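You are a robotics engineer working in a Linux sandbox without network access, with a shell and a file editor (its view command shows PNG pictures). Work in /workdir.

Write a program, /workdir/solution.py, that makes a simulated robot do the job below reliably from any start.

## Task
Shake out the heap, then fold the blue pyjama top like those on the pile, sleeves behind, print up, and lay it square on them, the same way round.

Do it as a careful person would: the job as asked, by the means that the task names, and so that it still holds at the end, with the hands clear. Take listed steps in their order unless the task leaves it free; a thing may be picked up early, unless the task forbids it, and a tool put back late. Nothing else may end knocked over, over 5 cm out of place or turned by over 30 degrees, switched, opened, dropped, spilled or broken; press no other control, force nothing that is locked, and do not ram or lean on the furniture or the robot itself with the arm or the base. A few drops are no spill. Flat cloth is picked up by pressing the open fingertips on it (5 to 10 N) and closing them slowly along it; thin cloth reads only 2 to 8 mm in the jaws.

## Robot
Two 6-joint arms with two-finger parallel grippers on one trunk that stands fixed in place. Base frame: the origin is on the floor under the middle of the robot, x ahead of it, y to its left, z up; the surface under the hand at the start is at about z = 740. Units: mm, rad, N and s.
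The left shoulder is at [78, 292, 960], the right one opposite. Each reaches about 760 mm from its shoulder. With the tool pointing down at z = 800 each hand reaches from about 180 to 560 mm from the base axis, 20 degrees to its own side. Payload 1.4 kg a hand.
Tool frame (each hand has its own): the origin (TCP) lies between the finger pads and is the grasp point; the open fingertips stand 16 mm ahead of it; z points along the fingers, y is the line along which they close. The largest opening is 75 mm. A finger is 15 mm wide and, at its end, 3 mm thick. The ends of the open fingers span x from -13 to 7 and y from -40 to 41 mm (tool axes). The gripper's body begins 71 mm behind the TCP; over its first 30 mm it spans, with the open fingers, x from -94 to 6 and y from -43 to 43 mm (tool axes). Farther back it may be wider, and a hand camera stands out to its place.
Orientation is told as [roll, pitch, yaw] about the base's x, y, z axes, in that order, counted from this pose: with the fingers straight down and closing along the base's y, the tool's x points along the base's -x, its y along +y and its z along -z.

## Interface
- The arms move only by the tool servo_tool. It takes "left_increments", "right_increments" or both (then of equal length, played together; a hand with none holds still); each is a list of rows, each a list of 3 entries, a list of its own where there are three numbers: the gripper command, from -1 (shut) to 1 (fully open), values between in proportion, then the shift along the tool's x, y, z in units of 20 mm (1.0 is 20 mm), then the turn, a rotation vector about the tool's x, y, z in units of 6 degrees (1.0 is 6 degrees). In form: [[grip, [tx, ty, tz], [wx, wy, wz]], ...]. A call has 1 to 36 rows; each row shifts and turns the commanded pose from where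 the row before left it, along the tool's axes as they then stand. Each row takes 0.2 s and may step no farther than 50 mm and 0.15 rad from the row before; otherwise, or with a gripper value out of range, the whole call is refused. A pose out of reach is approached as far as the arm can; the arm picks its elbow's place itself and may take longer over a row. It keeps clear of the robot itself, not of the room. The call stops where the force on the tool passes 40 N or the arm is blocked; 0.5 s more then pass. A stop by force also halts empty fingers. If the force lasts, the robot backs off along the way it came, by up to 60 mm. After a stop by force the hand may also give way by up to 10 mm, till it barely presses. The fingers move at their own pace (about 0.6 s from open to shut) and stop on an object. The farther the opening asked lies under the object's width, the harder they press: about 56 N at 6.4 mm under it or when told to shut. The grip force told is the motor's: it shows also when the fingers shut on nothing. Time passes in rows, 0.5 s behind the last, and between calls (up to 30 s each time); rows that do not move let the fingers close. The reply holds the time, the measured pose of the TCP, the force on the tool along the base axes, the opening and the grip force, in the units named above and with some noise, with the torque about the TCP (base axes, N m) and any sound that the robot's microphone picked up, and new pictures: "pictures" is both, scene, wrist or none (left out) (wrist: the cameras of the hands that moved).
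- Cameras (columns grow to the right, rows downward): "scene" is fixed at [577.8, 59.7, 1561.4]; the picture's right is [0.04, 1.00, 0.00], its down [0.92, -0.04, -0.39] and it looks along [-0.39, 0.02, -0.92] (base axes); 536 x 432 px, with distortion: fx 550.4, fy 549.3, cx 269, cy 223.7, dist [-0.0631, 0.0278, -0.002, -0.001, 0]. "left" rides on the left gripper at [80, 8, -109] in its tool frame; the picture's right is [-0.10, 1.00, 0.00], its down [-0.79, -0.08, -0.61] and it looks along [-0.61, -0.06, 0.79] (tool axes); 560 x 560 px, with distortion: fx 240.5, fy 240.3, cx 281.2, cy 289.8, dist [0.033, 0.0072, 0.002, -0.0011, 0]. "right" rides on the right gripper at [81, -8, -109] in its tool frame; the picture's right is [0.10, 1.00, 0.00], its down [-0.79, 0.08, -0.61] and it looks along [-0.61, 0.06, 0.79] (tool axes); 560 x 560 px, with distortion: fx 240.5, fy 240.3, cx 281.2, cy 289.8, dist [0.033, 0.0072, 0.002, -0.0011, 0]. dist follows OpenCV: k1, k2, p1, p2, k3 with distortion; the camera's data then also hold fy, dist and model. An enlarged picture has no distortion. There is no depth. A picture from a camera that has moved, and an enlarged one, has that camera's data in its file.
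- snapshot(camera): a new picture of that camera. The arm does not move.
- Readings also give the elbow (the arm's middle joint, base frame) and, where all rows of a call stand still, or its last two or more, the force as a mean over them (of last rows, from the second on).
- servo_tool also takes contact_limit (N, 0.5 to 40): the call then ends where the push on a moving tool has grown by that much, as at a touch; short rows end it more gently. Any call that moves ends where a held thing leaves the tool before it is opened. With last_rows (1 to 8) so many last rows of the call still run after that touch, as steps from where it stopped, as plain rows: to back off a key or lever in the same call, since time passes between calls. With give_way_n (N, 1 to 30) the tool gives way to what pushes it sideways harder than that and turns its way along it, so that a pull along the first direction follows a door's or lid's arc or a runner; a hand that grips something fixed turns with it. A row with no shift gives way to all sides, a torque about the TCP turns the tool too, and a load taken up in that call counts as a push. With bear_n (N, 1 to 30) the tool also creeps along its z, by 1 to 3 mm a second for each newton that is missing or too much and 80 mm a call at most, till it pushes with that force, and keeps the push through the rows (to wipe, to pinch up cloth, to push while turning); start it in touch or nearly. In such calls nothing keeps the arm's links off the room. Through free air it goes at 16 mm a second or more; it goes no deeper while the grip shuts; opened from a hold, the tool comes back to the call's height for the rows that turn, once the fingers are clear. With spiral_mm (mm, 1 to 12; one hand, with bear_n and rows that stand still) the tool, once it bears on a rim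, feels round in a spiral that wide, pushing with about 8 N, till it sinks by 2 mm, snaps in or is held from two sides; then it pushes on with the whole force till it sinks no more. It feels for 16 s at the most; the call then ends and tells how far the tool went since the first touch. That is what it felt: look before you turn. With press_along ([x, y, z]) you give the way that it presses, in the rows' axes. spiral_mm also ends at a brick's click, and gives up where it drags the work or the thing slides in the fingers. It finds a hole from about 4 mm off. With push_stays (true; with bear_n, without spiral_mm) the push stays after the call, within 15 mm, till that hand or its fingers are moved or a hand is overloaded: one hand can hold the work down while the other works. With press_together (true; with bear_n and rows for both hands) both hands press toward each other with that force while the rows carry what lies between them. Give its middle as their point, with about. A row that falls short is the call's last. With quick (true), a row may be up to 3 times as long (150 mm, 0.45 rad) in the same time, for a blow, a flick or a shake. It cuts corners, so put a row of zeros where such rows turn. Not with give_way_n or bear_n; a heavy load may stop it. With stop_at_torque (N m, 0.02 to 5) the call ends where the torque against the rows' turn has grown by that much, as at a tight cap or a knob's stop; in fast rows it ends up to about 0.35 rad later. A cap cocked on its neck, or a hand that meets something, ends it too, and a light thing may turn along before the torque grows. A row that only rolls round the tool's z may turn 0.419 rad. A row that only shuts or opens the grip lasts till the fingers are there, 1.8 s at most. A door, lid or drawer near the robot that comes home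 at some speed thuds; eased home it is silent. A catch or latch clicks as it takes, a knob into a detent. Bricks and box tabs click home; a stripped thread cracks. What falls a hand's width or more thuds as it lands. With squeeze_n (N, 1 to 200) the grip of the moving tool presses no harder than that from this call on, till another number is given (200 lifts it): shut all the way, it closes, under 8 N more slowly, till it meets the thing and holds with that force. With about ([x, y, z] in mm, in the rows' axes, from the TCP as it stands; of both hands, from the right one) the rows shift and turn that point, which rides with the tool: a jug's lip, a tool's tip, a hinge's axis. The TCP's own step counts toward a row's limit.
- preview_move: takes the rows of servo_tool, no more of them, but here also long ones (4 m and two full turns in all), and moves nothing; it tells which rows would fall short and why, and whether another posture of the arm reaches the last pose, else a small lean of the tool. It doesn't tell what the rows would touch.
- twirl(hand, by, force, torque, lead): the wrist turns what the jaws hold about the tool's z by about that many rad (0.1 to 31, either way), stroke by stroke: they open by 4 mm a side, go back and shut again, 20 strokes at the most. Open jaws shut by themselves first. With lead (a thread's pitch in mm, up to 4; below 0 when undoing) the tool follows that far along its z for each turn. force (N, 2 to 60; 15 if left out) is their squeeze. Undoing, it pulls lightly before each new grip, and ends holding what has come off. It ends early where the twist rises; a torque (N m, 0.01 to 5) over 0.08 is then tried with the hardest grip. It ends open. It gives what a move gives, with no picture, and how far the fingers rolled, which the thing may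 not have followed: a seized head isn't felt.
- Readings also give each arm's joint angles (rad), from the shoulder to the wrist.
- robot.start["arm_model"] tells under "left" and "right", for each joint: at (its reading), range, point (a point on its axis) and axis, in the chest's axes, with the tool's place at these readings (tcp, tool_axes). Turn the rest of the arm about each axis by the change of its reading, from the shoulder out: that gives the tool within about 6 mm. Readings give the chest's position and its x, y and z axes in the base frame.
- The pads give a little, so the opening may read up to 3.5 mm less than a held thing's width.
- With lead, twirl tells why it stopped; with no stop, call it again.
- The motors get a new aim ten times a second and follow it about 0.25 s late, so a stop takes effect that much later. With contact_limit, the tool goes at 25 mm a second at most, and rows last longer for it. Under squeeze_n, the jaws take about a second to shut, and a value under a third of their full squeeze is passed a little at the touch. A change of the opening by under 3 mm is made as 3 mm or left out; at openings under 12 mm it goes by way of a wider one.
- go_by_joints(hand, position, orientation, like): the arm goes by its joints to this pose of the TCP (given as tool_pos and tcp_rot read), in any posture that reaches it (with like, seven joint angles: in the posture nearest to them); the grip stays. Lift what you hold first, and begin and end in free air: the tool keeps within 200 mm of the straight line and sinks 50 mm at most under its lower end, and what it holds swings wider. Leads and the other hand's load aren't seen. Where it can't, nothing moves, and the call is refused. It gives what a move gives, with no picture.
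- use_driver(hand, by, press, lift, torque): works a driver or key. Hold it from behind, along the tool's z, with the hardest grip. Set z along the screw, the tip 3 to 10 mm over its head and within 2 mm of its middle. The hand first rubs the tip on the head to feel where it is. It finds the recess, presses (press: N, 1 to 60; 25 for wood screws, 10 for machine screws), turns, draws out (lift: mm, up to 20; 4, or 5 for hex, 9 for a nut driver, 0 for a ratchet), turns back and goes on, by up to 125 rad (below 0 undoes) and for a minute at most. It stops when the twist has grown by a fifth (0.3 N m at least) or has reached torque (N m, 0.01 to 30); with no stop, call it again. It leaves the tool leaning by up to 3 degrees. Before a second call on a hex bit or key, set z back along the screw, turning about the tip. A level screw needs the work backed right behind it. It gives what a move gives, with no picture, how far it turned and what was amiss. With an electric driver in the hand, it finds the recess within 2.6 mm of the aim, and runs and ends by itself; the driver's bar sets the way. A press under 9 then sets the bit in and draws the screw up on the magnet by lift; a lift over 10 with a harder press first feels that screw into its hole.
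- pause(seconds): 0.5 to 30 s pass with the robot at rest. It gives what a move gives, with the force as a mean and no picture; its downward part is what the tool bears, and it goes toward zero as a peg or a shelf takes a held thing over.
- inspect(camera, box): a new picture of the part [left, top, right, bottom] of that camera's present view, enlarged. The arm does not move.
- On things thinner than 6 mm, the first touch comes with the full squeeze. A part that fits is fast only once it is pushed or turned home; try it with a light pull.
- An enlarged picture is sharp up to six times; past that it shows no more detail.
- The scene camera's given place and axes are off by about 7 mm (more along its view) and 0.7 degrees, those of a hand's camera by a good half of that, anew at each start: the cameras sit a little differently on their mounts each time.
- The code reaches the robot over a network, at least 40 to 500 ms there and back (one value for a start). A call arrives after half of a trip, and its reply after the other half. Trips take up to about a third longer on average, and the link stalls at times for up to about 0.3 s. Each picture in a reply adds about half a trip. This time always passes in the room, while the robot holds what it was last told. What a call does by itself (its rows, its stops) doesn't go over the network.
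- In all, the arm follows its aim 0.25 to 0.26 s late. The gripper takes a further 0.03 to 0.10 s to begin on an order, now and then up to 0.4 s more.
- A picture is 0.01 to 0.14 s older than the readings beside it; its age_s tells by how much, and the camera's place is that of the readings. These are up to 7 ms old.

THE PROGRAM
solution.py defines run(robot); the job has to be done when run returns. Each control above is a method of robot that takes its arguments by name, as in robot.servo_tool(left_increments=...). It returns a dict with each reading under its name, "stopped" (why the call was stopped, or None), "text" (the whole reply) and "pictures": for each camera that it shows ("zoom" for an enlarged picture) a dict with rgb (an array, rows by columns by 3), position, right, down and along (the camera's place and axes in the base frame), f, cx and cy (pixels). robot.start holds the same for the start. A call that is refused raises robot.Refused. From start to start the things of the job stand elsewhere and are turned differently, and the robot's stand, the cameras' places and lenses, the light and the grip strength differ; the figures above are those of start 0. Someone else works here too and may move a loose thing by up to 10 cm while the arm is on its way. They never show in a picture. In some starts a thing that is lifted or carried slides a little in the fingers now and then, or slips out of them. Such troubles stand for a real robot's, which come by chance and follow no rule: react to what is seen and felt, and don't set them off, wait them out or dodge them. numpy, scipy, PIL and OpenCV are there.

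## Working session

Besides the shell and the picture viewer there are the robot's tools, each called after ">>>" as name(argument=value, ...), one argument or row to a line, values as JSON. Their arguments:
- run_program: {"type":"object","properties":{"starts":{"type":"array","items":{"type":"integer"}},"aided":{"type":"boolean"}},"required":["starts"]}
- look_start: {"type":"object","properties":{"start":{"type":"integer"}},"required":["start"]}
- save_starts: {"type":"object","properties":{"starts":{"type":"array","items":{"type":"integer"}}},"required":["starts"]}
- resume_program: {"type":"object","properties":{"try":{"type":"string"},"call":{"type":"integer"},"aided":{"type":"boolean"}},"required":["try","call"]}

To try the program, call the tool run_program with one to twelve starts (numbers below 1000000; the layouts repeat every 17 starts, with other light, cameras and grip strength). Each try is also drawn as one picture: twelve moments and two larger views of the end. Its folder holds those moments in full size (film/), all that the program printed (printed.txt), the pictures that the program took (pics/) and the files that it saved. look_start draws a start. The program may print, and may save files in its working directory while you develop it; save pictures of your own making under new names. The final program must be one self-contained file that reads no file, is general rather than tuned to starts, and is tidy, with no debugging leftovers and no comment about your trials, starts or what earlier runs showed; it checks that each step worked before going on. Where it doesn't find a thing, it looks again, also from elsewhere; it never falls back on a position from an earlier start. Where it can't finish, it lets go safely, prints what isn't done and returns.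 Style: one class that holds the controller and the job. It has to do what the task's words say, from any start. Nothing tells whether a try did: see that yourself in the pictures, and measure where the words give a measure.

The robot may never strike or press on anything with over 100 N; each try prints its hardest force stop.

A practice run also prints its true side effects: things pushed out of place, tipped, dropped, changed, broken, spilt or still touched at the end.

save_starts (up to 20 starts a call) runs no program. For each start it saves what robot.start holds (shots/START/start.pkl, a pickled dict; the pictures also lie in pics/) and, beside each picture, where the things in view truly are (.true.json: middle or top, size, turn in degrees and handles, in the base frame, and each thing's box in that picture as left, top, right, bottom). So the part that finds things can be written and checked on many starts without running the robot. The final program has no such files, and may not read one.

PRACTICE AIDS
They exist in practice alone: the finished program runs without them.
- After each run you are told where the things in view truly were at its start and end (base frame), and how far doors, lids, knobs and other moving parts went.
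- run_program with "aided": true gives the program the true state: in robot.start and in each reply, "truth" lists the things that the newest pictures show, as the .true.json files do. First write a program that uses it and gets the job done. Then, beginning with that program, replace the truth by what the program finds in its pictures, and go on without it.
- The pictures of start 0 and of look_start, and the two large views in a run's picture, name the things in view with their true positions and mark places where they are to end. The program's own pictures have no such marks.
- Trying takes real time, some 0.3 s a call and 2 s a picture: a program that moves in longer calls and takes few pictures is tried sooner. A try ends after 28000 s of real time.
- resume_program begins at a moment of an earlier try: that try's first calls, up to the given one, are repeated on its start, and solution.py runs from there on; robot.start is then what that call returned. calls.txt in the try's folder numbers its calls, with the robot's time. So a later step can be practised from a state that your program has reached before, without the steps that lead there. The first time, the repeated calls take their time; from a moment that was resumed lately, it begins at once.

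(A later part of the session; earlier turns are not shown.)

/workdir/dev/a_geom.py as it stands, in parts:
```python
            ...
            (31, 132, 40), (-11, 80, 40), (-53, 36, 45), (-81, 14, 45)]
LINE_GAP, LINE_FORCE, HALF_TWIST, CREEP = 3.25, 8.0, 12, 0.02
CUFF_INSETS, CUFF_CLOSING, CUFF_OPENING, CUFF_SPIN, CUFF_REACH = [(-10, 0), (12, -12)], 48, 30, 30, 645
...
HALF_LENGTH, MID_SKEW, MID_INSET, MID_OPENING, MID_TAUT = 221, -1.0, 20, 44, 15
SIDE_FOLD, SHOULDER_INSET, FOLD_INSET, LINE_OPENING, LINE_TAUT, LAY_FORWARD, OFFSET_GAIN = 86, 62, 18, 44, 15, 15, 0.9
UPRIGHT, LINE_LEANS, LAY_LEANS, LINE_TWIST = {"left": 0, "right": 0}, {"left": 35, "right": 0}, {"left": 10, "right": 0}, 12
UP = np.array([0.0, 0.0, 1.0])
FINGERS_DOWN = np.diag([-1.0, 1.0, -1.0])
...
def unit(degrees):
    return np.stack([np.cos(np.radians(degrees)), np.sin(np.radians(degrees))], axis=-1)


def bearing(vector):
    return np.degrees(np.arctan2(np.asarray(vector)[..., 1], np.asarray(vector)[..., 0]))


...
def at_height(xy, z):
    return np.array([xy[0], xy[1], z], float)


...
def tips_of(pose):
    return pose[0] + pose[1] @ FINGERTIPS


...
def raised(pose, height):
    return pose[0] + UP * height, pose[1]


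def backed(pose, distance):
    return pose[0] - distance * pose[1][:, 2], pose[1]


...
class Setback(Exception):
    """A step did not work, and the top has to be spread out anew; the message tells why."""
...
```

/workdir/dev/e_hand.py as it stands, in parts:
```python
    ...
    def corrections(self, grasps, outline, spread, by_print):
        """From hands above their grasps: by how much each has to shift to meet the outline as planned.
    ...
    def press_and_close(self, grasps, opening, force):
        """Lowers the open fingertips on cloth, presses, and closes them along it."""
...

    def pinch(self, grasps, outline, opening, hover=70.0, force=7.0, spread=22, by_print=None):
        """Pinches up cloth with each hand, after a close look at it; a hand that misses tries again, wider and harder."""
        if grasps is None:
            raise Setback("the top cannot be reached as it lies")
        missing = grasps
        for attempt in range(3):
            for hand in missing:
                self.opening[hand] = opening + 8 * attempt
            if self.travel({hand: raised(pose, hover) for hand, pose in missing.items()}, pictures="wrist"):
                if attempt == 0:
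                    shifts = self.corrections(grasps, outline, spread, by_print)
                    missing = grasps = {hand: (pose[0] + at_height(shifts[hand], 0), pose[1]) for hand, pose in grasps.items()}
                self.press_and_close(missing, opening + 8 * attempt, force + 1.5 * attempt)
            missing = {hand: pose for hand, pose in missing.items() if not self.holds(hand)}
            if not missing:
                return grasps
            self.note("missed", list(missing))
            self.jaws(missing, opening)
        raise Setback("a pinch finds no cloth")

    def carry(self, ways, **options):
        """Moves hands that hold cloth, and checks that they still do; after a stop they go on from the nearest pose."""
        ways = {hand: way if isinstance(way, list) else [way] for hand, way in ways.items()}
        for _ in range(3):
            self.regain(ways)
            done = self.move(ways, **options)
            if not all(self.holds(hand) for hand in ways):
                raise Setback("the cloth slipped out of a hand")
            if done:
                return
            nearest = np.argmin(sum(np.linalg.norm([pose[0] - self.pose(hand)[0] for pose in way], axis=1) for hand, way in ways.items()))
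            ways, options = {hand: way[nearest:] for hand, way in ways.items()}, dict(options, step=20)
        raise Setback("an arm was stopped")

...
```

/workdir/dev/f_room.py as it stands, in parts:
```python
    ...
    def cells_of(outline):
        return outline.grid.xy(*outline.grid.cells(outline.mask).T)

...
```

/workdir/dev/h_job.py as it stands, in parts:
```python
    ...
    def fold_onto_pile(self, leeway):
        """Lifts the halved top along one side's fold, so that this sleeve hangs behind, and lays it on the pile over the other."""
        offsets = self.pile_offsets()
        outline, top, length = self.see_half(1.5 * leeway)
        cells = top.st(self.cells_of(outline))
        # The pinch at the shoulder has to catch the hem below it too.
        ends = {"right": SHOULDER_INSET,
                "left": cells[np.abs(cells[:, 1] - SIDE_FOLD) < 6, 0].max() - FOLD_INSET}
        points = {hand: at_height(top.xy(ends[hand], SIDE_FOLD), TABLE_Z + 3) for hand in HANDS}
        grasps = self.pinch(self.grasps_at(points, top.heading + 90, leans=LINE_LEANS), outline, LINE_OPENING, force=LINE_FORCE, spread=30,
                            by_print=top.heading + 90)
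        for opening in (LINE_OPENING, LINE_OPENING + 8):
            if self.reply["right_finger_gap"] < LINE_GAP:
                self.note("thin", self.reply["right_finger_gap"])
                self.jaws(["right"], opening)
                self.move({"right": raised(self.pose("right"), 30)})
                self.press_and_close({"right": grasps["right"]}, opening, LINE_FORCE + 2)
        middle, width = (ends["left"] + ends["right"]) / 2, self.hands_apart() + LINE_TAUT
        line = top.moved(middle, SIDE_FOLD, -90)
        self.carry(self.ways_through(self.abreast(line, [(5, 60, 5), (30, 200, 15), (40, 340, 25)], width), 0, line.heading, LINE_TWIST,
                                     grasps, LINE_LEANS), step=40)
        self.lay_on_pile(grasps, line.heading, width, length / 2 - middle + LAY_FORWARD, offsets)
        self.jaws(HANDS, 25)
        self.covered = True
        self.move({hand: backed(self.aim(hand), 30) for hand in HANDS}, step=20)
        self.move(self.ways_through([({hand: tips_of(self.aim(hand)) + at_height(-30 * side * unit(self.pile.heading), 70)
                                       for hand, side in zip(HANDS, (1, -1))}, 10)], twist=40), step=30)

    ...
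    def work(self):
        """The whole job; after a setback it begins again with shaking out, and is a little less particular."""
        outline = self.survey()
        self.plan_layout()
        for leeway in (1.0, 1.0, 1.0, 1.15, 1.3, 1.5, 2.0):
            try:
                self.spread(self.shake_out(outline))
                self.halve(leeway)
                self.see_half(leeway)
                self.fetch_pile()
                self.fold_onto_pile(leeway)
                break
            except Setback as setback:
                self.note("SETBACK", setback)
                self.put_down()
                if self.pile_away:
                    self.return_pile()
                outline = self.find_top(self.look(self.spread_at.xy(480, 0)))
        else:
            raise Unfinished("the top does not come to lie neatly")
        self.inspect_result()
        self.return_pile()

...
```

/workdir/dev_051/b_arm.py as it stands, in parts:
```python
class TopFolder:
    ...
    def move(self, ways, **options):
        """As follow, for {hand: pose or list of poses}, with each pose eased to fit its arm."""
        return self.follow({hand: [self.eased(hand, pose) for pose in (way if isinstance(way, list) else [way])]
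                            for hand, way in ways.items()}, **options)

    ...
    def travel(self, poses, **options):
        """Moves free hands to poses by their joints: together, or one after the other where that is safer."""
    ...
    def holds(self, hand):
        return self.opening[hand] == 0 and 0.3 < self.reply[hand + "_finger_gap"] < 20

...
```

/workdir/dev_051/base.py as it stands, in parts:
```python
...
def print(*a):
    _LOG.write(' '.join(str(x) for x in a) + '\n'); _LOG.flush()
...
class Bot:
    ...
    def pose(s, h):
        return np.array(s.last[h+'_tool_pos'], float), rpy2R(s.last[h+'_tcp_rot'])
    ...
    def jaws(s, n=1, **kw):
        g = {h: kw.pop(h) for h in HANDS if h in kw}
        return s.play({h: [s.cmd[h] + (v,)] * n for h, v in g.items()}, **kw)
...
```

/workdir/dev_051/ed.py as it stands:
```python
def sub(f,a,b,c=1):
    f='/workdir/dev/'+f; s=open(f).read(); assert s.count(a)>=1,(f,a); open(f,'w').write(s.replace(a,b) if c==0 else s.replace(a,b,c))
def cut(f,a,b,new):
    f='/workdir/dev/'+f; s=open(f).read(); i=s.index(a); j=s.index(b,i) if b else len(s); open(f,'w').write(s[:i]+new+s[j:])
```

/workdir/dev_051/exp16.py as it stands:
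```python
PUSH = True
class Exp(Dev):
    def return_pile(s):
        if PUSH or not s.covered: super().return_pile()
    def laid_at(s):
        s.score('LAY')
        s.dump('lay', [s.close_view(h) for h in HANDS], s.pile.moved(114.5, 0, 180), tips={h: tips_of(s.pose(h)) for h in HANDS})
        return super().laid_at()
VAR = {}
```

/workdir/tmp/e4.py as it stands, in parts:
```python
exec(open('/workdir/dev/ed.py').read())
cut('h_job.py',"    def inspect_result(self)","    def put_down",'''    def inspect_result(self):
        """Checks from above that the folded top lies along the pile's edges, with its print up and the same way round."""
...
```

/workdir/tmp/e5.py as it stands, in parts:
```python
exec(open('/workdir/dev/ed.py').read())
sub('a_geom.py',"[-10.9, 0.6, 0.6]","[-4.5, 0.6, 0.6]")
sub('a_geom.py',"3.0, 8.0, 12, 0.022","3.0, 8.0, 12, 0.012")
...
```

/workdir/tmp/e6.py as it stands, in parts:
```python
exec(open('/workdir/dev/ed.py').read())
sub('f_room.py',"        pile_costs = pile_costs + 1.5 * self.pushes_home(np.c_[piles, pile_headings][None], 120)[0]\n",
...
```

```bash
cd /workdir; python3 - <<'E'
exec(open('/workdir/dev/ed.py').read())
cut('e_hand.py','    def pinch(','    def carry(','''    def pinch(self, grasps, outline, opening, hover=70.0, force=7.0, spread=22, by_print=None, least_gap=0.0):
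        """Pinches up cloth with each hand, after a close look at it; gives the grasps as they were made.

        A hand that catches less than the least gap tries again: wider, harder and farther from the cloth's edge.
        """
        if grasps is None:
            raise Setback("the top cannot be reached as it lies")
        grasps, missing, cells = dict(grasps), list(grasps), self.cells_of(outline)
        for attempt in range(3):
            for hand in missing:
                self.opening[hand] = opening + 8 * attempt
            if self.travel({hand: raised(grasps[hand], hover) for hand in missing}, pictures="none" if attempt else "wrist"):
                if attempt == 0:
                    for hand, shift in self.corrections(grasps, outline, spread, by_print).items():
                        grasps[hand] = displaced(grasps[hand], shift)
                self.press_and_close({hand: grasps[hand] for hand in missing}, opening + 8 * attempt, force + attempt)
            missing = [hand for hand in missing if not self.holds(hand) or self.reply[hand + "_finger_gap"] < least_gap]
            if not missing:
                return grasps
            self.note("missed", missing)
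            self.jaws(missing, opening)
            for hand in missing:
                around = cells - tips_of(grasps[hand])[:2]
                inward = around[np.argsort(np.linalg.norm(around, axis=1))[:1500]].mean(axis=0)
                grasps[hand] = displaced(grasps[hand], 8 * unit(bearing(inward)))
        raise Setback("a pinch finds no cloth")

''')
sub('a_geom.py','''def backed(pose''','''def displaced(pose, xy):
    return pose[0] + at_height(xy, 0), pose[1]


def backed(pose''')
sub('h_job.py','''                            by_print=top.heading + 90)
        for opening in (LINE_OPENING, LINE_OPENING + 8):
            if self.reply["right_finger_gap"] < LINE_GAP:
                self.note("thin", self.reply["right_finger_gap"])
                self.jaws(["right"], opening)
                self.move({"right": raised(self.pose("right"), 30)})
                self.press_and_close({"right": grasps["right"]}, opening, LINE_FORCE + 2)
''','''                            by_print=top.heading + 90, least_gap=1.5)
        for gap in LINE_GAPS:
            if self.reply["right_finger_gap"] < gap:
                self.note("thin", self.reply["right_finger_gap"])
                self.jaws(["right"], LINE_OPENING)
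                self.move({"right": raised(self.pose("right"), 30)})
                self.press_and_close({"right": grasps["right"]}, LINE_OPENING, LINE_FORCE + 2)
''')
sub('a_geom.py','LINE_GAP, LINE_FORCE, HALF_TWIST, CREEP = 3.25,','LINE_GAPS, LINE_FORCE, HALF_TWIST, CREEP = (4.4, 4.0),')
sub('a_geom.py','= 86, 62, 18, 44, 15, 15, 0.9','= 86, 62, 26, 44, 15, 15, 0.9')
E
grep -n "stopped" runs/052*/log.txt | grep -v start117 | cut -c1-200; grep -h heights runs/052*/log.txt | python3 -c "
import sys,ast,numpy as np
H=[ast.literal_eval(l[8:]) for l in sys.stdin]; m=np.array([min(h) for h in H if h]); M=np.array([max(h[3:]) for h in H if len(h)>3]); print(len(H),np.bincount(np.clip(-m,0,9)),np.bincount(np.clip(M,0,14)))"; grep -h heights runs/051*/log.txt | python3 -c "
import sys,ast,numpy as np
H=[ast.literal_eval(l[8:]) for l in sys.stdin]; m=np.array([min(h) for h in H if h]); M=np.array([max(h[3:]) for h in H if len(h)>3]); print(len(H),np.bincount(np.clip(-m,0,9)),np.bincount(np.clip(M,0,14)))"; grep "^PILE" runs/052_start117/log.txt | cut -c1-120
```

```text
runs/052_start102/log.txt:40:t 92.7 real 451 ['stopped in row 23 (left hand): the held thing left the tool; the commanded pose is now the measured one'] | l [307 135 771] e[6 3 6] F[ 0  2 -1] g0.0 | r
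runs/052_start103/log.txt:110:t 223.4 real 789 ['stopped in row 3 (left hand): the force on the tool passed its limit at 40 N (the readings are from after the stop); the commanded pose is now the meas
99 [33 10  7 17 12 12  6  1  1] [ 9 11 18 18  9  4 10  4  3  3  2  3  1  1  2]
94 [21  8 13  7 16 14 10  3  1  1] [ 8 28 22  6  7  4  8  1  1  2  2  0  1  0  1]
PILE right true [ 409. -653.] -13.0 seen [-24.2  -8.7] 0 green [-2.2  0.5] -3.0
PILE right true [ 409. -653.] -13.0 seen [-24.6 -11.2] 0 green [-2.2  0.5] -3.0
PILE right true [ 490. -229.] -58.0 seen [-11.  -16.3] 1 green [-15.3 -18.8] 0.0
PILE left true [ 490. -229.] -58.0 seen [-14.1  10.9] 0 green [-15.3 -18.8] 0.0
PILE right true [ 490. -229.] -58.0 seen [ -8.1 -17.4] 0 green [-15.3 -18.8] 0.0
PILE right true [ 553. -276.] -38.0 seen [-16.2 -14.8] 0 green [-15.3 -14.5] 0.0
PILE right true [ 557. -233.] -25.0 seen [-21.6 -11.8] 1 green [-16.1 -15.2] -2.0
PILE right true [ 547. -187.] -14.0 seen [-22.6  -6.6] 1 green [-11.9 -22.5] -5.0
PILE right true [ 553. -227.] 7.0 seen [-21.5  -0.4] 0 green [-17.8 -13.9] -11.0
PILE right true [ 557. -277.] 6.0 seen [-25.8  -5.3] 0 green [-17.7  -6.2] -11.0
PILE right true [ 539. -396.] -3.0 seen [-27.   -9.4] 0 green [-17.8  -4.9] -12.0
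PILE right true [ 538. -401.] -4.0 seen [-27.3  -9.8] -3 green [-17.   -1.2] -11.0
PILE right true [ 460. -524.] -26.0 seen [-25.  -15.5] 0 green [-18.3   7.8] -10.0
PILE right true [ 434. -610.] -15.0 seen [-24.3 -10.8] 0 green [-15.7   8.2] -10.0
PILE right true [ 414. -643.] -16.0 seen [-23.2 -12.4] 0 green [-17.    8.6] -10.0
PILE right true [ 414. -643.] -16.0 seen [-24.6 -10.9] 0 green [-17.    8.6] -10.0
PILE right true [ 497. -226.] -58.0 seen [-11.6 -16. ] 1 green [-14.2   1.8] -10.0
PILE left true [ 497. -226.] -58.0 seen [-10.9   9.8] 1 green [-14.2   1.8] -10.0
PILE right true [ 497. -226.] -58.0 seen [-10.  -16.9] 0 green [-14.2   1.8] -10.0
PILE right true [ 480. -177.] -70.0 seen [ -4.  -17.7] -1 green [10.5  2.6] -7.0
PILE right true [ 436. -100.] -54.0 seen [ -9.1 -18.7] -1 green [63.1 -5. ] -19.0
PILE right true [ 404. -227.] -9.0 seen [-22.7  -8. ] 0 green [48.9 10.8] -31.0
PILE right true [ 467. -357.] 13.0 seen [-27.8  -1.9] 1 green [45.6 28.5] -34.0
PILE right true [ 470. -514.] 17.0 seen [-27.1  -1.2] 0 green [47.9 43.9] -29.0
PILE right true [ 457. -579.] 2.0 seen [-26.5  -7. ] 0 green [47.9 52.4] -30.0
PILE right true [ 413. -661.] -6.0 seen [-25.7 -10.2] 1 green [45.1 49. ] -30.0
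```

```bash
cd /workdir; for d in runs/052_start*; do echo $d $(grep "^PILE" $d/log.txt | head -1 | sed 's/.*green//') '->' $(grep "^PILE" $d/log.txt | tail -1 | sed 's/.*green//'); done; OMP_NUM_THREADS=1 python3 dev/st.py 052 '117' 'cuffs,flap,flat,hem' 2 7
```

```text
runs/052_start102 [-1.9 -1.1] -3.0 -> [ 0.1 -1. ] -4.0
runs/052_start103 [-4.4 0.7] -2.0 -> [ 6.7 16.8] -11.0
runs/052_start105 [-5.5 7.2] -3.0 -> [-1.4 0.3] -3.0
runs/052_start106 [-5.7 7.2] -2.0 -> [-4.3 11.4] -3.0
runs/052_start108 [0.3 5. ] -3.0 -> [ 1.8 -4.1] -10.0
runs/052_start113 [-3.1 0.5] -2.0 -> [1.4 9.4] -5.0
runs/052_start117 [-2.2 0.5] -3.0 -> [45.1 49. ] -30.0
runs/052_start118 [1.4 6.3] -2.0 -> [ 5.6 13.2] 0.0
runs/052_start120 [-4.4 0.7] -2.0 -> [1.5 5.6] -8.0
runs/052_start124 [-1.8 -1.3] -2.0 -> [-4.1 4.1] -4.0
runs/052_start128 [0.2 4.2] -2.0 -> [ 2.8 -0.1] -7.0
runs/052_start145 [0.2 4.2] -2.0 -> [6.9 4. ] -8.0
```

View /workdir/tmp/a.png

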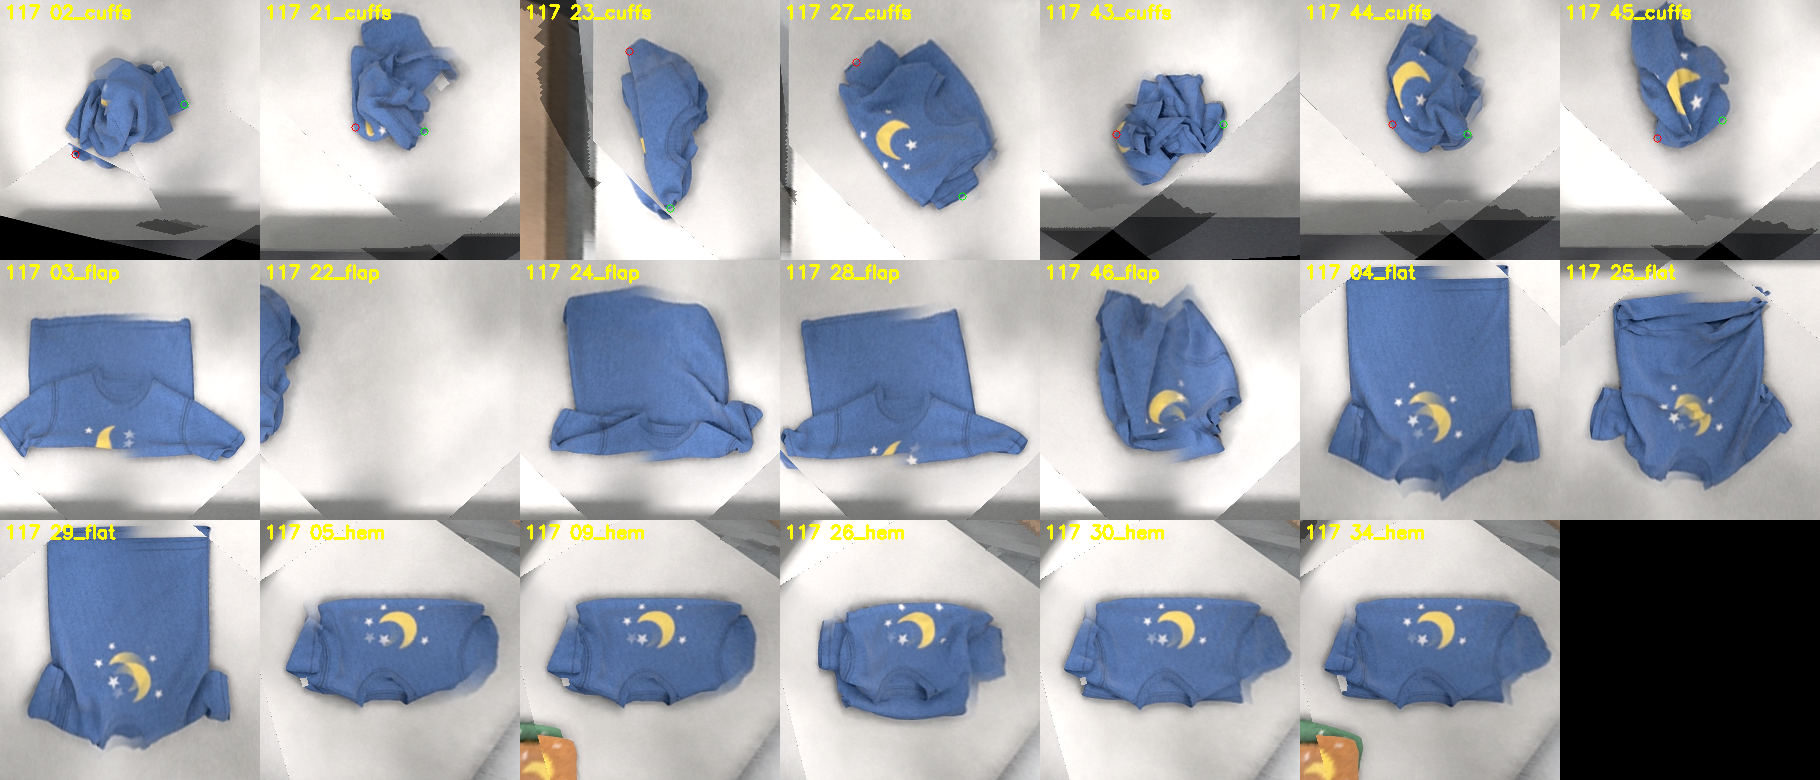

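```bash
cd /workdir; python3 - <<'E'
exec(open('/workdir/dev/ed.py').read())
sub('e_hand.py','''        raise Setback("a pinch finds no cloth")''','''        self.jaws(grasps, opening)
        raise Setback("a pinch finds no cloth")''')
sub('h_job.py','for leeway in (1.0, 1.0, 1.0, 1.15, 1.3, 1.5, 2.0):','for leeway in LEEWAYS:')
sub('a_geom.py','UP = np.array','LEEWAYS = (1.0, 1.0, 1.0, 1.15, 1.3, 1.5, 2.0)\nUP = np.array')
s=open('dev/exp16.py').read()
open('dev/exp16.py','w').write('LEEWAYS = (1.0, 1.0, 1.3)\n'+s)
E
bash dev/mk.sh exp16; OMP_NUM_THREADS=1 python3 dev/fake.py 3 | tail -3
```

```text
Not done: an edge of the top lies 125 mm from the pile's
3 t 214 gap [ 43. 124.] pushes 5 []
```

>>> run_program(
  starts=[134,151,137,154,123,130,121,126,131,132,133,162],
  aided=true,
)

```text
start 134: the program ran to its end; ended at 468 s after 222 calls; force stops 0; side effects: none; picture: runs/053_start134/film.png
truly, at the start (base frame, mm): blue pyjama top middle [399.0, 142.0, 771.0], its own corners (two of the hem, then the upper outer ends) [[324.0, 163.0, 741.0], [395.0, 146.0, 742.0], [411.0, 29.0, 741.0], [375.0, 232.0, 741.0]], the middle of its top edge [470.0, 90.0, 745.0], 20% lying open
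truly, at the end (base frame, mm): blue pyjama top middle [401.0, -658.0, 794.0], its own corners (two of the hem, then the upper outer ends) [[503.0, -668.0, 783.0], [480.0, -718.0, 783.0], [436.0, -646.0, 790.0], [399.0, -696.0, 783.0]], the middle of its top edge [502.0, -676.0, 793.0], 28% lying open
The top lies folded on the pile.

start 151: the program ran to its end; ended at 361 s after 169 calls; force stops 0; side effects: none; picture: runs/053_start151/film.png
truly, at the start (base frame, mm): blue pyjama top middle [399.0, 142.0, 771.0], its own corners (two of the hem, then the upper outer ends) [[324.0, 163.0, 741.0], [395.0, 146.0, 742.0], [411.0, 29.0, 741.0], [375.0, 232.0, 741.0]], the middle of its top edge [470.0, 90.0, 745.0], 20% lying open
truly, at the end (base frame, mm): blue pyjama top middle [398.0, -659.0, 795.0], its own corners (two of the hem, then the upper outer ends) [[490.0, -677.0, 784.0], [474.0, -721.0, 783.0], [458.0, -645.0, 791.0], [383.0, -694.0, 783.0]], the middle of its top edge [506.0, -666.0, 788.0], 28% lying open
The top lies folded on the pile.

start 137: the program ran to its end; ended at 557 s after 289 calls; force stops 0; side effects: none; picture: runs/053_start137/film.png
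truly, at the start (base frame, mm): blue pyjama top middle [393.0, -330.0, 771.0], its own corners (two of the hem, then the upper outer ends) [[326.0, -289.0, 741.0], [390.0, -325.0, 742.0], [373.0, -442.0, 741.0], [395.0, -238.0, 741.0]], the middle of its top edge [446.0, -401.0, 745.0], 21% lying open
truly, at the end (base frame, mm): blue pyjama top middle [-98.0, -831.0, 794.0], its own corners (two of the hem, then the upper outer ends) [[-43.0, -850.0, 783.0], [-11.0, -868.0, 783.0], [-51.0, -814.0, 793.0], [-97.0, -868.0, 783.0]], the middle of its top edge [15.0, -876.0, 784.0], 29% lying open
The top lies folded on the pile.

start 154: the program ran to its end; ended at 167 s after 65 calls; force stops 0; side effects: none; picture: runs/053_start154/film.png
truly, at the start (base frame, mm): blue pyjama top middle [393.0, -330.0, 771.0], its own corners (two of the hem, then the upper outer ends) [[326.0, -289.0, 741.0], [390.0, -325.0, 742.0], [373.0, -442.0, 741.0], [395.0, -238.0, 741.0]], the middle of its top edge [446.0, -401.0, 745.0], 21% lying open
truly, at the end (base frame, mm): blue pyjama top middle [495.0, -220.0, 745.0], its own corners (two of the hem, then the upper outer ends) [[247.0, -145.0, 754.0], [302.0, -376.0, 745.0], [660.0, -332.0, 765.0], [522.0, -19.0, 700.0]], the middle of its top edge [648.0, -203.0, 742.0], 83% lying open
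Not done: the top is not folded on the pile: the top does not come to lie neatly

start 123: the program ran to its end; ended at 399 s after 193 calls; force stops 0; side effects: none; picture: runs/053_start123/film.png
truly, at the start (base frame, mm): blue pyjama top middle [475.0, 56.0, 771.0], its own corners (two of the hem, then the upper outer ends) [[398.0, 42.0, 741.0], [470.0, 58.0, 742.0], [536.0, -40.0, 741.0], [414.0, 126.0, 741.0]], the middle of its top edge [562.0, 40.0, 745.0], 21% lying open
truly, at the end (base frame, mm): blue pyjama top middle [425.0, -582.0, 794.0], its own corners (two of the hem, then the upper outer ends) [[541.0, -603.0, 783.0], [515.0, -630.0, 785.0], [456.0, -568.0, 793.0], [416.0, -627.0, 783.0]], the middle of its top edge [522.0, -624.0, 795.0], 28% lying open
The top lies folded on the pile.

start 130: the program ran to its end; ended at 407 s after 194 calls; force stops 1, the hardest at 40 N; side effects: none; picture: runs/053_start130/film.png
truly, at the start (base frame, mm): blue pyjama top middle [452.0, 57.0, 771.0], its own corners (two of the hem, then the upper outer ends) [[374.0, 61.0, 741.0], [447.0, 61.0, 742.0], [489.0, -50.0, 741.0], [409.0, 140.0, 741.0]], the middle of its top edge [533.0, 22.0, 745.0], 21% lying open
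truly, at the end (base frame, mm): blue pyjama top middle [449.0, -626.0, 793.0], its own corners (two of the hem, then the upper outer ends) [[532.0, -568.0, 783.0], [579.0, -620.0, 790.0], [495.0, -594.0, 788.0], [477.0, -658.0, 782.0]], the middle of its top edge [520.0, -554.0, 794.0], 29% lying open
The top lies folded on the pile.

start 121: the program ran to its end; ended at 355 s after 185 calls; force stops 0; side effects: none; picture: runs/053_start121/film.png
truly, at the start (base frame, mm): blue pyjama top middle [428.0, 15.0, 771.0], its own corners (two of the hem, then the upper outer ends) [[379.0, 75.0, 741.0], [427.0, 20.0, 742.0], [373.0, -85.0, 741.0], [461.0, 102.0, 741.0]], the middle of its top edge [456.0, -69.0, 745.0], 21% lying open
truly, at the end (base frame, mm): blue pyjama top middle [59.0, -598.0, 795.0], its own corners (two of the hem, then the upper outer ends) [[117.0, -688.0, 783.0], [78.0, -677.0, 790.0], [88.0, -623.0, 799.0], [35.0, -622.0, 782.0]], the middle of its top edge [83.0, -705.0, 788.0], 28% lying open
The top lies folded on the pile.

start 126: the program ran to its end; ended at 417 s after 221 calls; force stops 0; side effects: none; picture: runs/053_start126/film.png
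truly, at the start (base frame, mm): blue pyjama top middle [496.0, 72.0, 771.0], its own corners (two of the hem, then the upper outer ends) [[459.0, 140.0, 741.0], [496.0, 77.0, 742.0], [422.0, -15.0, 741.0], [544.0, 151.0, 741.0]], the middle of its top edge [507.0, -16.0, 745.0], 20% lying open
truly, at the end (base frame, mm): blue pyjama top middle [26.0, -585.0, 795.0], its own corners (two of the hem, then the upper outer ends) [[132.0, -559.0, 783.0], [122.0, -602.0, 783.0], [54.0, -561.0, 792.0], [52.0, -619.0, 783.0]], the middle of its top edge [132.0, -583.0, 795.0], 27% lying open
The top lies folded on the pile.

start 131: the program ran to its end; ended at 309 s after 152 calls; force stops 0; side effects: none; picture: runs/053_start131/film.png
truly, at the start (base frame, mm): blue pyjama top middle [547.0, 114.0, 771.0], its own corners (two of the hem, then the upper outer ends) [[469.0, 102.0, 741.0], [541.0, 116.0, 742.0], [603.0, 16.0, 741.0], [488.0, 186.0, 741.0]], the middle of its top edge [633.0, 95.0, 745.0], 20% lying open
truly, at the end (base frame, mm): blue pyjama top middle [492.0, -558.0, 793.0], its own corners (two of the hem, then the upper outer ends) [[596.0, -551.0, 783.0], [593.0, -610.0, 787.0], [545.0, -546.0, 787.0], [480.0, -589.0, 788.0]], the middle of its top edge [596.0, -580.0, 790.0], 28% lying open
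The top lies folded on the pile.

start 132: the program ran to its end; ended at 314 s after 158 calls; force stops 0; side effects: none; picture: runs/053_start132/film.png
truly, at the start (base frame, mm): blue pyjama top middle [455.0, 94.0, 771.0], its own corners (two of the hem, then the upper outer ends) [[377.0, 92.0, 741.0], [450.0, 96.0, 742.0], [499.0, -11.0, 741.0], [407.0, 173.0, 741.0]], the middle of its top edge [538.0, 63.0, 745.0], 21% lying open
truly, at the end (base frame, mm): blue pyjama top middle [482.0, -618.0, 794.0], its own corners (two of the hem, then the upper outer ends) [[562.0, -558.0, 783.0], [595.0, -612.0, 783.0], [524.0, -584.0, 790.0], [502.0, -657.0, 783.0]], the middle of its top edge [574.0, -561.0, 794.0], 28% lying open
The top lies folded on the pile.

start 133: the program ran to its end; ended at 372 s after 184 calls; force stops 0; side effects: none; picture: runs/053_start133/film.png
truly, at the start (base frame, mm): blue pyjama top middle [373.0, 100.0, 771.0], its own corners (two of the hem, then the upper outer ends) [[295.0, 90.0, 741.0], [367.0, 102.0, 742.0], [428.0, 1.0, 741.0], [315.0, 173.0, 741.0]], the middle of its top edge [459.0, 79.0, 745.0], 20% lying open
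truly, at the end (base frame, mm): blue pyjama top middle [467.0, -667.0, 794.0], its own corners (two of the hem, then the upper outer ends) [[561.0, -701.0, 784.0], [548.0, -737.0, 783.0], [518.0, -662.0, 790.0], [459.0, -686.0, 790.0]], the middle of its top edge [570.0, -704.0, 788.0], 27% lying open
The top lies folded on the pile.

start 162: the program ran to its end; ended at 375 s after 167 calls; force stops 0; side effects: none; picture: runs/053_start162/film.png
truly, at the start (base frame, mm): blue pyjama top middle [443.0, 264.0, 771.0], its own corners (two of the hem, then the upper outer ends) [[382.0, 216.0, 741.0], [437.0, 263.0, 742.0], [541.0, 207.0, 741.0], [357.0, 298.0, 741.0]], the middle of its top edge [528.0, 290.0, 745.0], 20% lying open
truly, at the end (base frame, mm): blue pyjama top middle [757.0, -261.0, 794.0], its own corners (two of the hem, then the upper outer ends) [[807.0, -164.0, 783.0], [856.0, -211.0, 783.0], [738.0, -239.0, 790.0], [805.0, -259.0, 782.0]], the middle of its top edge [818.0, -177.0, 798.0], 28% lying open
The top lies folded on the pile.
```

```bash
cd /workdir; python3 tmp/sum.py 053; OMP_NUM_THREADS=1 python3 dev/st.py 053 '*' 'hem:-1,end,push:-1' 1.8 6; cp tmp/a.png tmp/c.png;  OMP_NUM_THREADS=1 python3 dev/st.py 053 '154,137' 'cuffs,flap,flat' 2 7; cut -c1-250 runs/053_start154/log.txt
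```

```text
121(2) fold -94,-95 collar 99,109 near -76,-84 far 96,92 neck 107,0 top 817 hem 100,78 | off 11/-1 lays 1 pushes 8
123(4) fold -110,-110 collar 86,110 near -78,-93 far 94,87 neck 95,5 top 813 hem 104,91 | off 14/2 lays 2 pushes 9
126(7) fold -115,-113 collar 80,105 near -73,-91 far 96,91 neck 92,8 top 815 hem 93,82 | off 20/15 lays 1 pushes 11
130(11) fold -98,-122 collar 107,104 near -71,-93 far 80,90 neck 90,24 top 819 hem 92,103 | off 14/6 lays 2 pushes 7 thin STOP
131(12) fold -102,-109 collar 114,104 near -76,-89 far 82,91 neck 104,9 top 822 hem 96,109 | off 11/0 lays 2 pushes 6
132(13) fold -105,-118 collar 97,96 near -80,-89 far 78,84 neck 93,15 top 824 hem 84,92 | off 6/2 lays 1 pushes 6
133(14) fold -110,-113 collar 94,99 near -82,-84 far 84,87 neck 95,11 top 816 hem 85,88 | off 1/0 lays 1 pushes 8
134(15) fold -105,-127 collar 100,91 near -95,-85 far 69,95 neck 87,5 top 817 hem 86,76 | off 9/-2 lays 1 pushes 9 missed SETBACK the top does not lie flat
137(1) fold -96,-112 collar 104,79 near -82,-72 far 108,100 neck 101,-5 top 819 hem 39,74 | off 18/3 lays 2 pushes 14 SETBACK the top does not lie flat
151(15) fold -113,-124 collar 89,86 near -97,-90 far 62,87 neck 87,18 top 826 hem 75,72 | off 10/-3 lays 1 pushes 7
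154(1) | off 0/0 lays 0 pushes 0 SETBACK the top does not lie flat SETBACK the top no longer lies as it was seen SETBACK the top no longer lies as it was seen EXC Unfinished('the top does not come to lie neatly') [('run
162(9) fold -114,-121 collar 98,103 near -80,-87 far 72,94 neck 88,4 top 815 hem 92,85 | off 13/4 lays 2 pushes 5
154 {}
t 3.7 real 8  | l [ 387  346 1030] e[ 2  3 -4] F[4 1 1] g75.0 | r [ 385 -357 1030] e[-6  4  0] F[-4  1 -2] g75.0
t 8.1 real 17  | l [ 371   82 1060] e[-3  3  0] F[-1  2  0] g75.0 | r [ 244 -562 1060] e[ 5  0 -5] F[ 2  0 -1] g75.0
t 11.5 real 24  | l [ 259  207 1110] e[ 4 -2  2] F[ 2 -2  0] g75.0 | r [ 259 -207 1110] e[-2 -1  1] F[ 2 -1  2] g75.0
t 19.3 real 44  | l [ 297  300 1130] e[ 0 -1 -1] F[-2 -1 -3] g75.0 | r [  39 -535 1130] e[0 2 0] F[ 1  2 -3] g75.0
t 22.2 real 50  | r [ -53 -718 1043] e[ 1 -1  5] F[-1 -4  2] g75.0
pile score 0.84 730
PILE right true [ -82. -829.] -17.0 seen [-8.8 -1.8] 2 green [-4.4  0.7] -2.0
costs 64 2 1845
LAYOUT (array([ -91., -828.]), -15) (array([ 476., -250.]), 8) (array([ 446., -102.]), -50) (array([ 420., -390.]), -79) [357, -266, 805, 969]
cuffs [[390.0, -217.0], [404.0, -451.0]]
t 47.8 real 119  | l [ 394 -213  878] e[0 5 7] F[-5  5 -1] g30.3 | r [ 412 -442  880] e[-3 -3 -2] F[ 5 -2  1] g30.1
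shift left [13. -2.] [12.7 -3.1] 0.87
shift right [-6. -5.] [-4.7 -3.4] 0.99
t 50.1 real 122  | l [ 410 -206  780] e[ 2 -1 11] F[-4  4  2] g30.3 | r [ 406 -447  782] e[ 2 -1  8] F[0 0 3] g30.1
t 51.6 real 132  | l [ 408 -205  746] e[ 0  1 10] F[-5  6  2] g30.3 | r [ 405 -446  748] e[ 2 -1 12] F[-1  1  5] g30.1
t 53.1 real 151  | l [ 408 -205  727] e[ 6 -8 30] F[-4  6  5] g1.6 | r [ 405 -446  746] e[ 2 -1 13] F[ 0 -1  5] g2.2
t 54.4 real 170  | l [ 408 -204  846] e[ -3   4 -11] F[-7  6 -1] g1.6 | r [ 405 -446  866] e[-3  2 -7] F[-2  0 -2] g2.2
t 57.9 real 231  | l [ 392  -82 1017] e[ 4 -3 -7] F[ 8 -9  4] g1.5 | r [ 442 -436 1016] e[ -2   1 -10] F[ 2 -1 -1] g2.2
t 59.5 real 256  | l [ 375  -48 1106] e[ 1 -5 -8] F[-1  3 -4] g1.5 | r [ 435 -472 1106] e[-4  1 -3] F[-4  4 -6] g2.1
t 60.5 real 271  | l [ 373  -28 1106] e[ 2 -7 -8] F[ 1 -2 -1] g1.5 | r [ 438 -492 1106] e[-4  3 -1] F[-4  4 -5] g2.1
t 61.6 real 284  | l [ 371   -9 1106] e[ 4 -9 -3] F[ 4 -5  3] g1.5 | r [ 440 -511 1106] e[-7  6  1] F[0 2 0] g2.1
t 63.1 real 302  | l [ 371   -9 1106] e[  1 -12  11] F[-3  3 -4] g1.5 | r [ 440 -511 1106] e[-1  4  2] F[-6  5 -5] g2.2
t 65.6 real 329  | l [ 586   18 1103] e[-5 -6  1] F[-5  2 -3] g1.5 | r [ 654 -480 1101] e[-6  5  0] F[-7  4 -4] g2.1
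t 69.1 real 365  | l [284 -27 771] e[10 -7  6] F[ 1 -1  2] g1.5 | r [ 353 -518  771] e[7 8 6] F[2 0 2] g2.1
t 70.2 real 378  | l [284 -27 771] e[ 9 -5  6] F[0 0 2] g30.4 | r [ 353 -518  771] e[5 6 5] F[0 0 2] g30.1
t 71.3 real 388  | l [284 -25 842] e[ 3 -1 -6] F[ 0 -2 -2] g30.4 | r [ 353 -516  842] e[ 2  1 -3] F[ 0 -3 -3] g30.1
t 74.0 real 396  | l [ 283  -39 1110] e[ 5  1 -7] F[ 1  0 -2] g30.4 | r [ 259 -277 1110] e[ 3  2 -2] F[ 0 -2 -2] g30.1
hem [[592.0, 117.0], [587.0, -181.0]] 298
t 79.0 real 405  | l [ 547 -128  827] e[ 0  0 10] F[-5  2  2] g30.4 | r [ 579 -392  829] e[-4  6  2] F[-4  0  0] g33.1
shift left [20.  6.] [20.3  4.1] 0.97
shift right [  2. -10.] [ 0.3 -5.3] 0.94
t 81.0 real 408  | l [ 564 -112  779] e[-2  3  4] F[-6  2  1] g30.4 | r [ 578 -393  781] e[ 3  5 10] F[1 1 2] g33.1
t 82.4 real 419  | l [ 566 -114  745] e[ 3 -2 13] F[-6  4  3] g30.4 | r [ 576 -397  747] e[ 4  3 14] F[0 0 3] g33.1
t 83.9 real 442  | l [ 566 -114  728] e[ 9 -7 29] F[-4  3  4] g2.2 | r [ 576 -397  735] e[ 6  2 24] F[-4  2  6] g1.3
t 87.1 real 492  | l [ 407 -121 1150] e[ 2 -2 -6] F[-2  8 -6] g2.2 | r [ 444 -381 1154] e[-1  2 -4] F[-6  4 -9] g1.2
t 88.6 real 513  | l [ 403 -112 1225] e[  3  -4 -12] F[ 2 -4  1] g2.1 | r [ 443 -392 1231] e[ 0  1 -3] F[-4  4 -7] g1.2
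hem width 276 270
t 90.2 real 531  | l [ 403 -112 1225] e[ 2 -1  6] F[-2  5 -5] g2.1 | r [ 443 -392 1231] e[-2  6  8] F[-4  4 -6] g1.2
t 93.6 real 567  | l [ 658  -73 1199] e[-1  2 -1] F[-6  3 -3] g2.1 | r [ 692 -355 1200] e[-7  2  0] F[-4  0 -2] g1.2
t 99.3 real 640  | l [ 267 -136  770] e[ 6 -2  8] F[0 0 0] g2.1 | r [ 305 -410  770] e[6 3 3] F[0 1 2] g1.2
t 100.4 real 652  | l [ 267 -136  770] e[ 4 -2  7] F[0 0 1] g26.1 | r [ 305 -410  770] e[6 3 3] F[0 0 2] g26.2
t 101.7 real 664  | l [ 269 -134  841] e[-2 -1 -7] F[  4 -10   0] g26.1 | r [ 305 -408  841] e[-4  2 -7] F[-1  0 -2] g26.2
t 105.0 real 672  | l [ 320  -29 1110] e[ 3  0 -6] F[ 2 -2  0] g26.1 | r [ 259 -276 1110] e[1 3 0] F[ 1 -2 -3] g26.2
TRUE neck [76. 24.] own [[463, -96], [445, 141], [85, 154], [171, -177]] top 779.0
FLAT -171 s 46.0 451.0 sides [-130.4  172.5]
SETBACK the top does not lie flat
t 106.7 real 675  | l [ 320  -29 1110] e[ 3  0 -6] F[ 2 -3  2] g40.0
t 107.6 real 676  | l [ 320  -29 1111] e[ 2  1 -3] F[-1  2 -4] g40.0
t 110.5 real 680  | l [ 290  300 1090] e[3 0 1] F[ 2 -1  3] g40.0
t 111.5 real 681  | r [ 259 -276 1110] e[1 2 1] F[ 1 -1 -1] g40.2
t 112.4 real 682  | r [ 259 -276 1111] e[1 2 1] F[ 0  1 -3] g40.2
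t 113.5 real 684  | r [ 290 -300 1090] e[-4  2  5] F[2 2 4] g40.2
t 116.5 real 689  | l [ 304  -41 1110] e[ 1 -2  4] F[-2  5 -4] g40.0 | r [ 259 -276 1110] e[ 2  0 -3] F[ 0 -1 -2] g40.2
cuffs [[510.0, -11.0], [674.0, -375.0]]
t 121.8 real 699  | l [514 -10 880] e[2 0 4] F[-6  2 -1] g30.1 | r [ 670 -369  878] e[1 3 6] F[1 0 0] g30.1
SETBACK the top no longer lies as it was seen
t 123.2 real 701  | l [514 -10 880] e[ 3 -1  4] F[-6  2  0] g40.0
t 124.1 real 702  | l [514 -10 881] e[ 3 -1  3] F[-5  2  0] g40.0
t 127.6 real 706  | l [ 290  300 1090] e[ 4 -4  2] F[2 0 2] g40.0
t 128.7 real 707  | r [ 670 -369  878] e[1 3 6] F[ 3 -1  1] g40.2
t 129.5 real 709  | r [ 670 -369  879] e[1 3 5] F[ 1 -1  1] g40.2
t 132.6 real 712  | r [ 290 -300 1090] e[5 2 3] F[ 0 -2 -1] g40.2
t 135.7 real 718  | l [ 304  -41 1110] e[-2  2  2] F[-2  3 -3] g40.0 | r [ 259 -276 1110] e[ 3  1 -2] F[-2 -3 -6] g40.2
cuffs [[504.0, -18.0], [662.0, -374.0]]
t 140.4 real 726  | l [509 -17 880] e[-1  0 10] F[-3  1  0] g30.1 | r [ 658 -368  878] e[0 0 7] F[-12   4  -1] g30.1
SETBACK the top no longer lies as it was seen
t 141.9 real 728  | l [509 -17 880] e[ 0 -1 10] F[2 0 1] g40.0
t 142.8 real 729  | l [509 -17 881] e[ 0 -1  9] F[0 0 2] g40.0
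t 146.3 real 734  | l [ 290  300 1090] e[ 6 -3  2] F[ 2 -1  2] g40.0
t 147.3 real 736  | r [ 658 -368  878] e[ 2 -1 10] F[ 8 -3  2] g40.2
t 148.2 real 737  | r [ 658 -368  879] e[ 1 -1  7] F[ 4 -1  0] g40.2
t 151.3 real 741  | r [ 290 -300 1090] e[6 2 3] F[ 2 -1  1] g40.2
t 154.2 real 746  | l [ 304  -41 1110] e[ 1 -2  3] F[-5  7 -8] g40.0 | r [ 259 -276 1110] e[ 2  2 -3] F[ 0 -2 -2] g40.2
EXC Unfinished('the top does not come to lie neatly') [('run', 1529), ('work', 1522)]
t 156.0 real 748  | l [ 304  -41 1110] e[ 1 -2  4] F[-3  4 -4] g40.0
t 156.9 real 749  | l [ 304  -41 1111] e[ 1 -1  4] F[-5  7 -8] g40.0
t 159.8 real 752  | l [ 290  300 1090] e[2 1 1] F[ 2 -1  3] g40.0
t 160.7 real 753  | r [ 259 -276 1110] e[ 2  2 -2] F[ 1 -1 -2] g40.2
t 161.5 real 754  | r [ 259 -276 1111] e[ 2  1 -2] F[-1  0 -6] g40.2
t 162.6 real 755  | r [ 290 -300 1090] e[0 3 4] F[-2  2  1] g40.2
t 163.7 real 756  | l [ 290  300 1090] e[2 1 1] F[ 1 -1  2] g75.0
t 164.7 real 757  | l [ 290  300 1090] e[1 1 1] F[ 1 -1  1] g75.0
t 165.8 real 758  | r [ 290 -300 1090] e[0 3 4] F[-1  1  0] g75.0
t 166.8 real 759  | r [ 290 -300 1090] e[0 3 4] F[-1  1  1] g75.0
```

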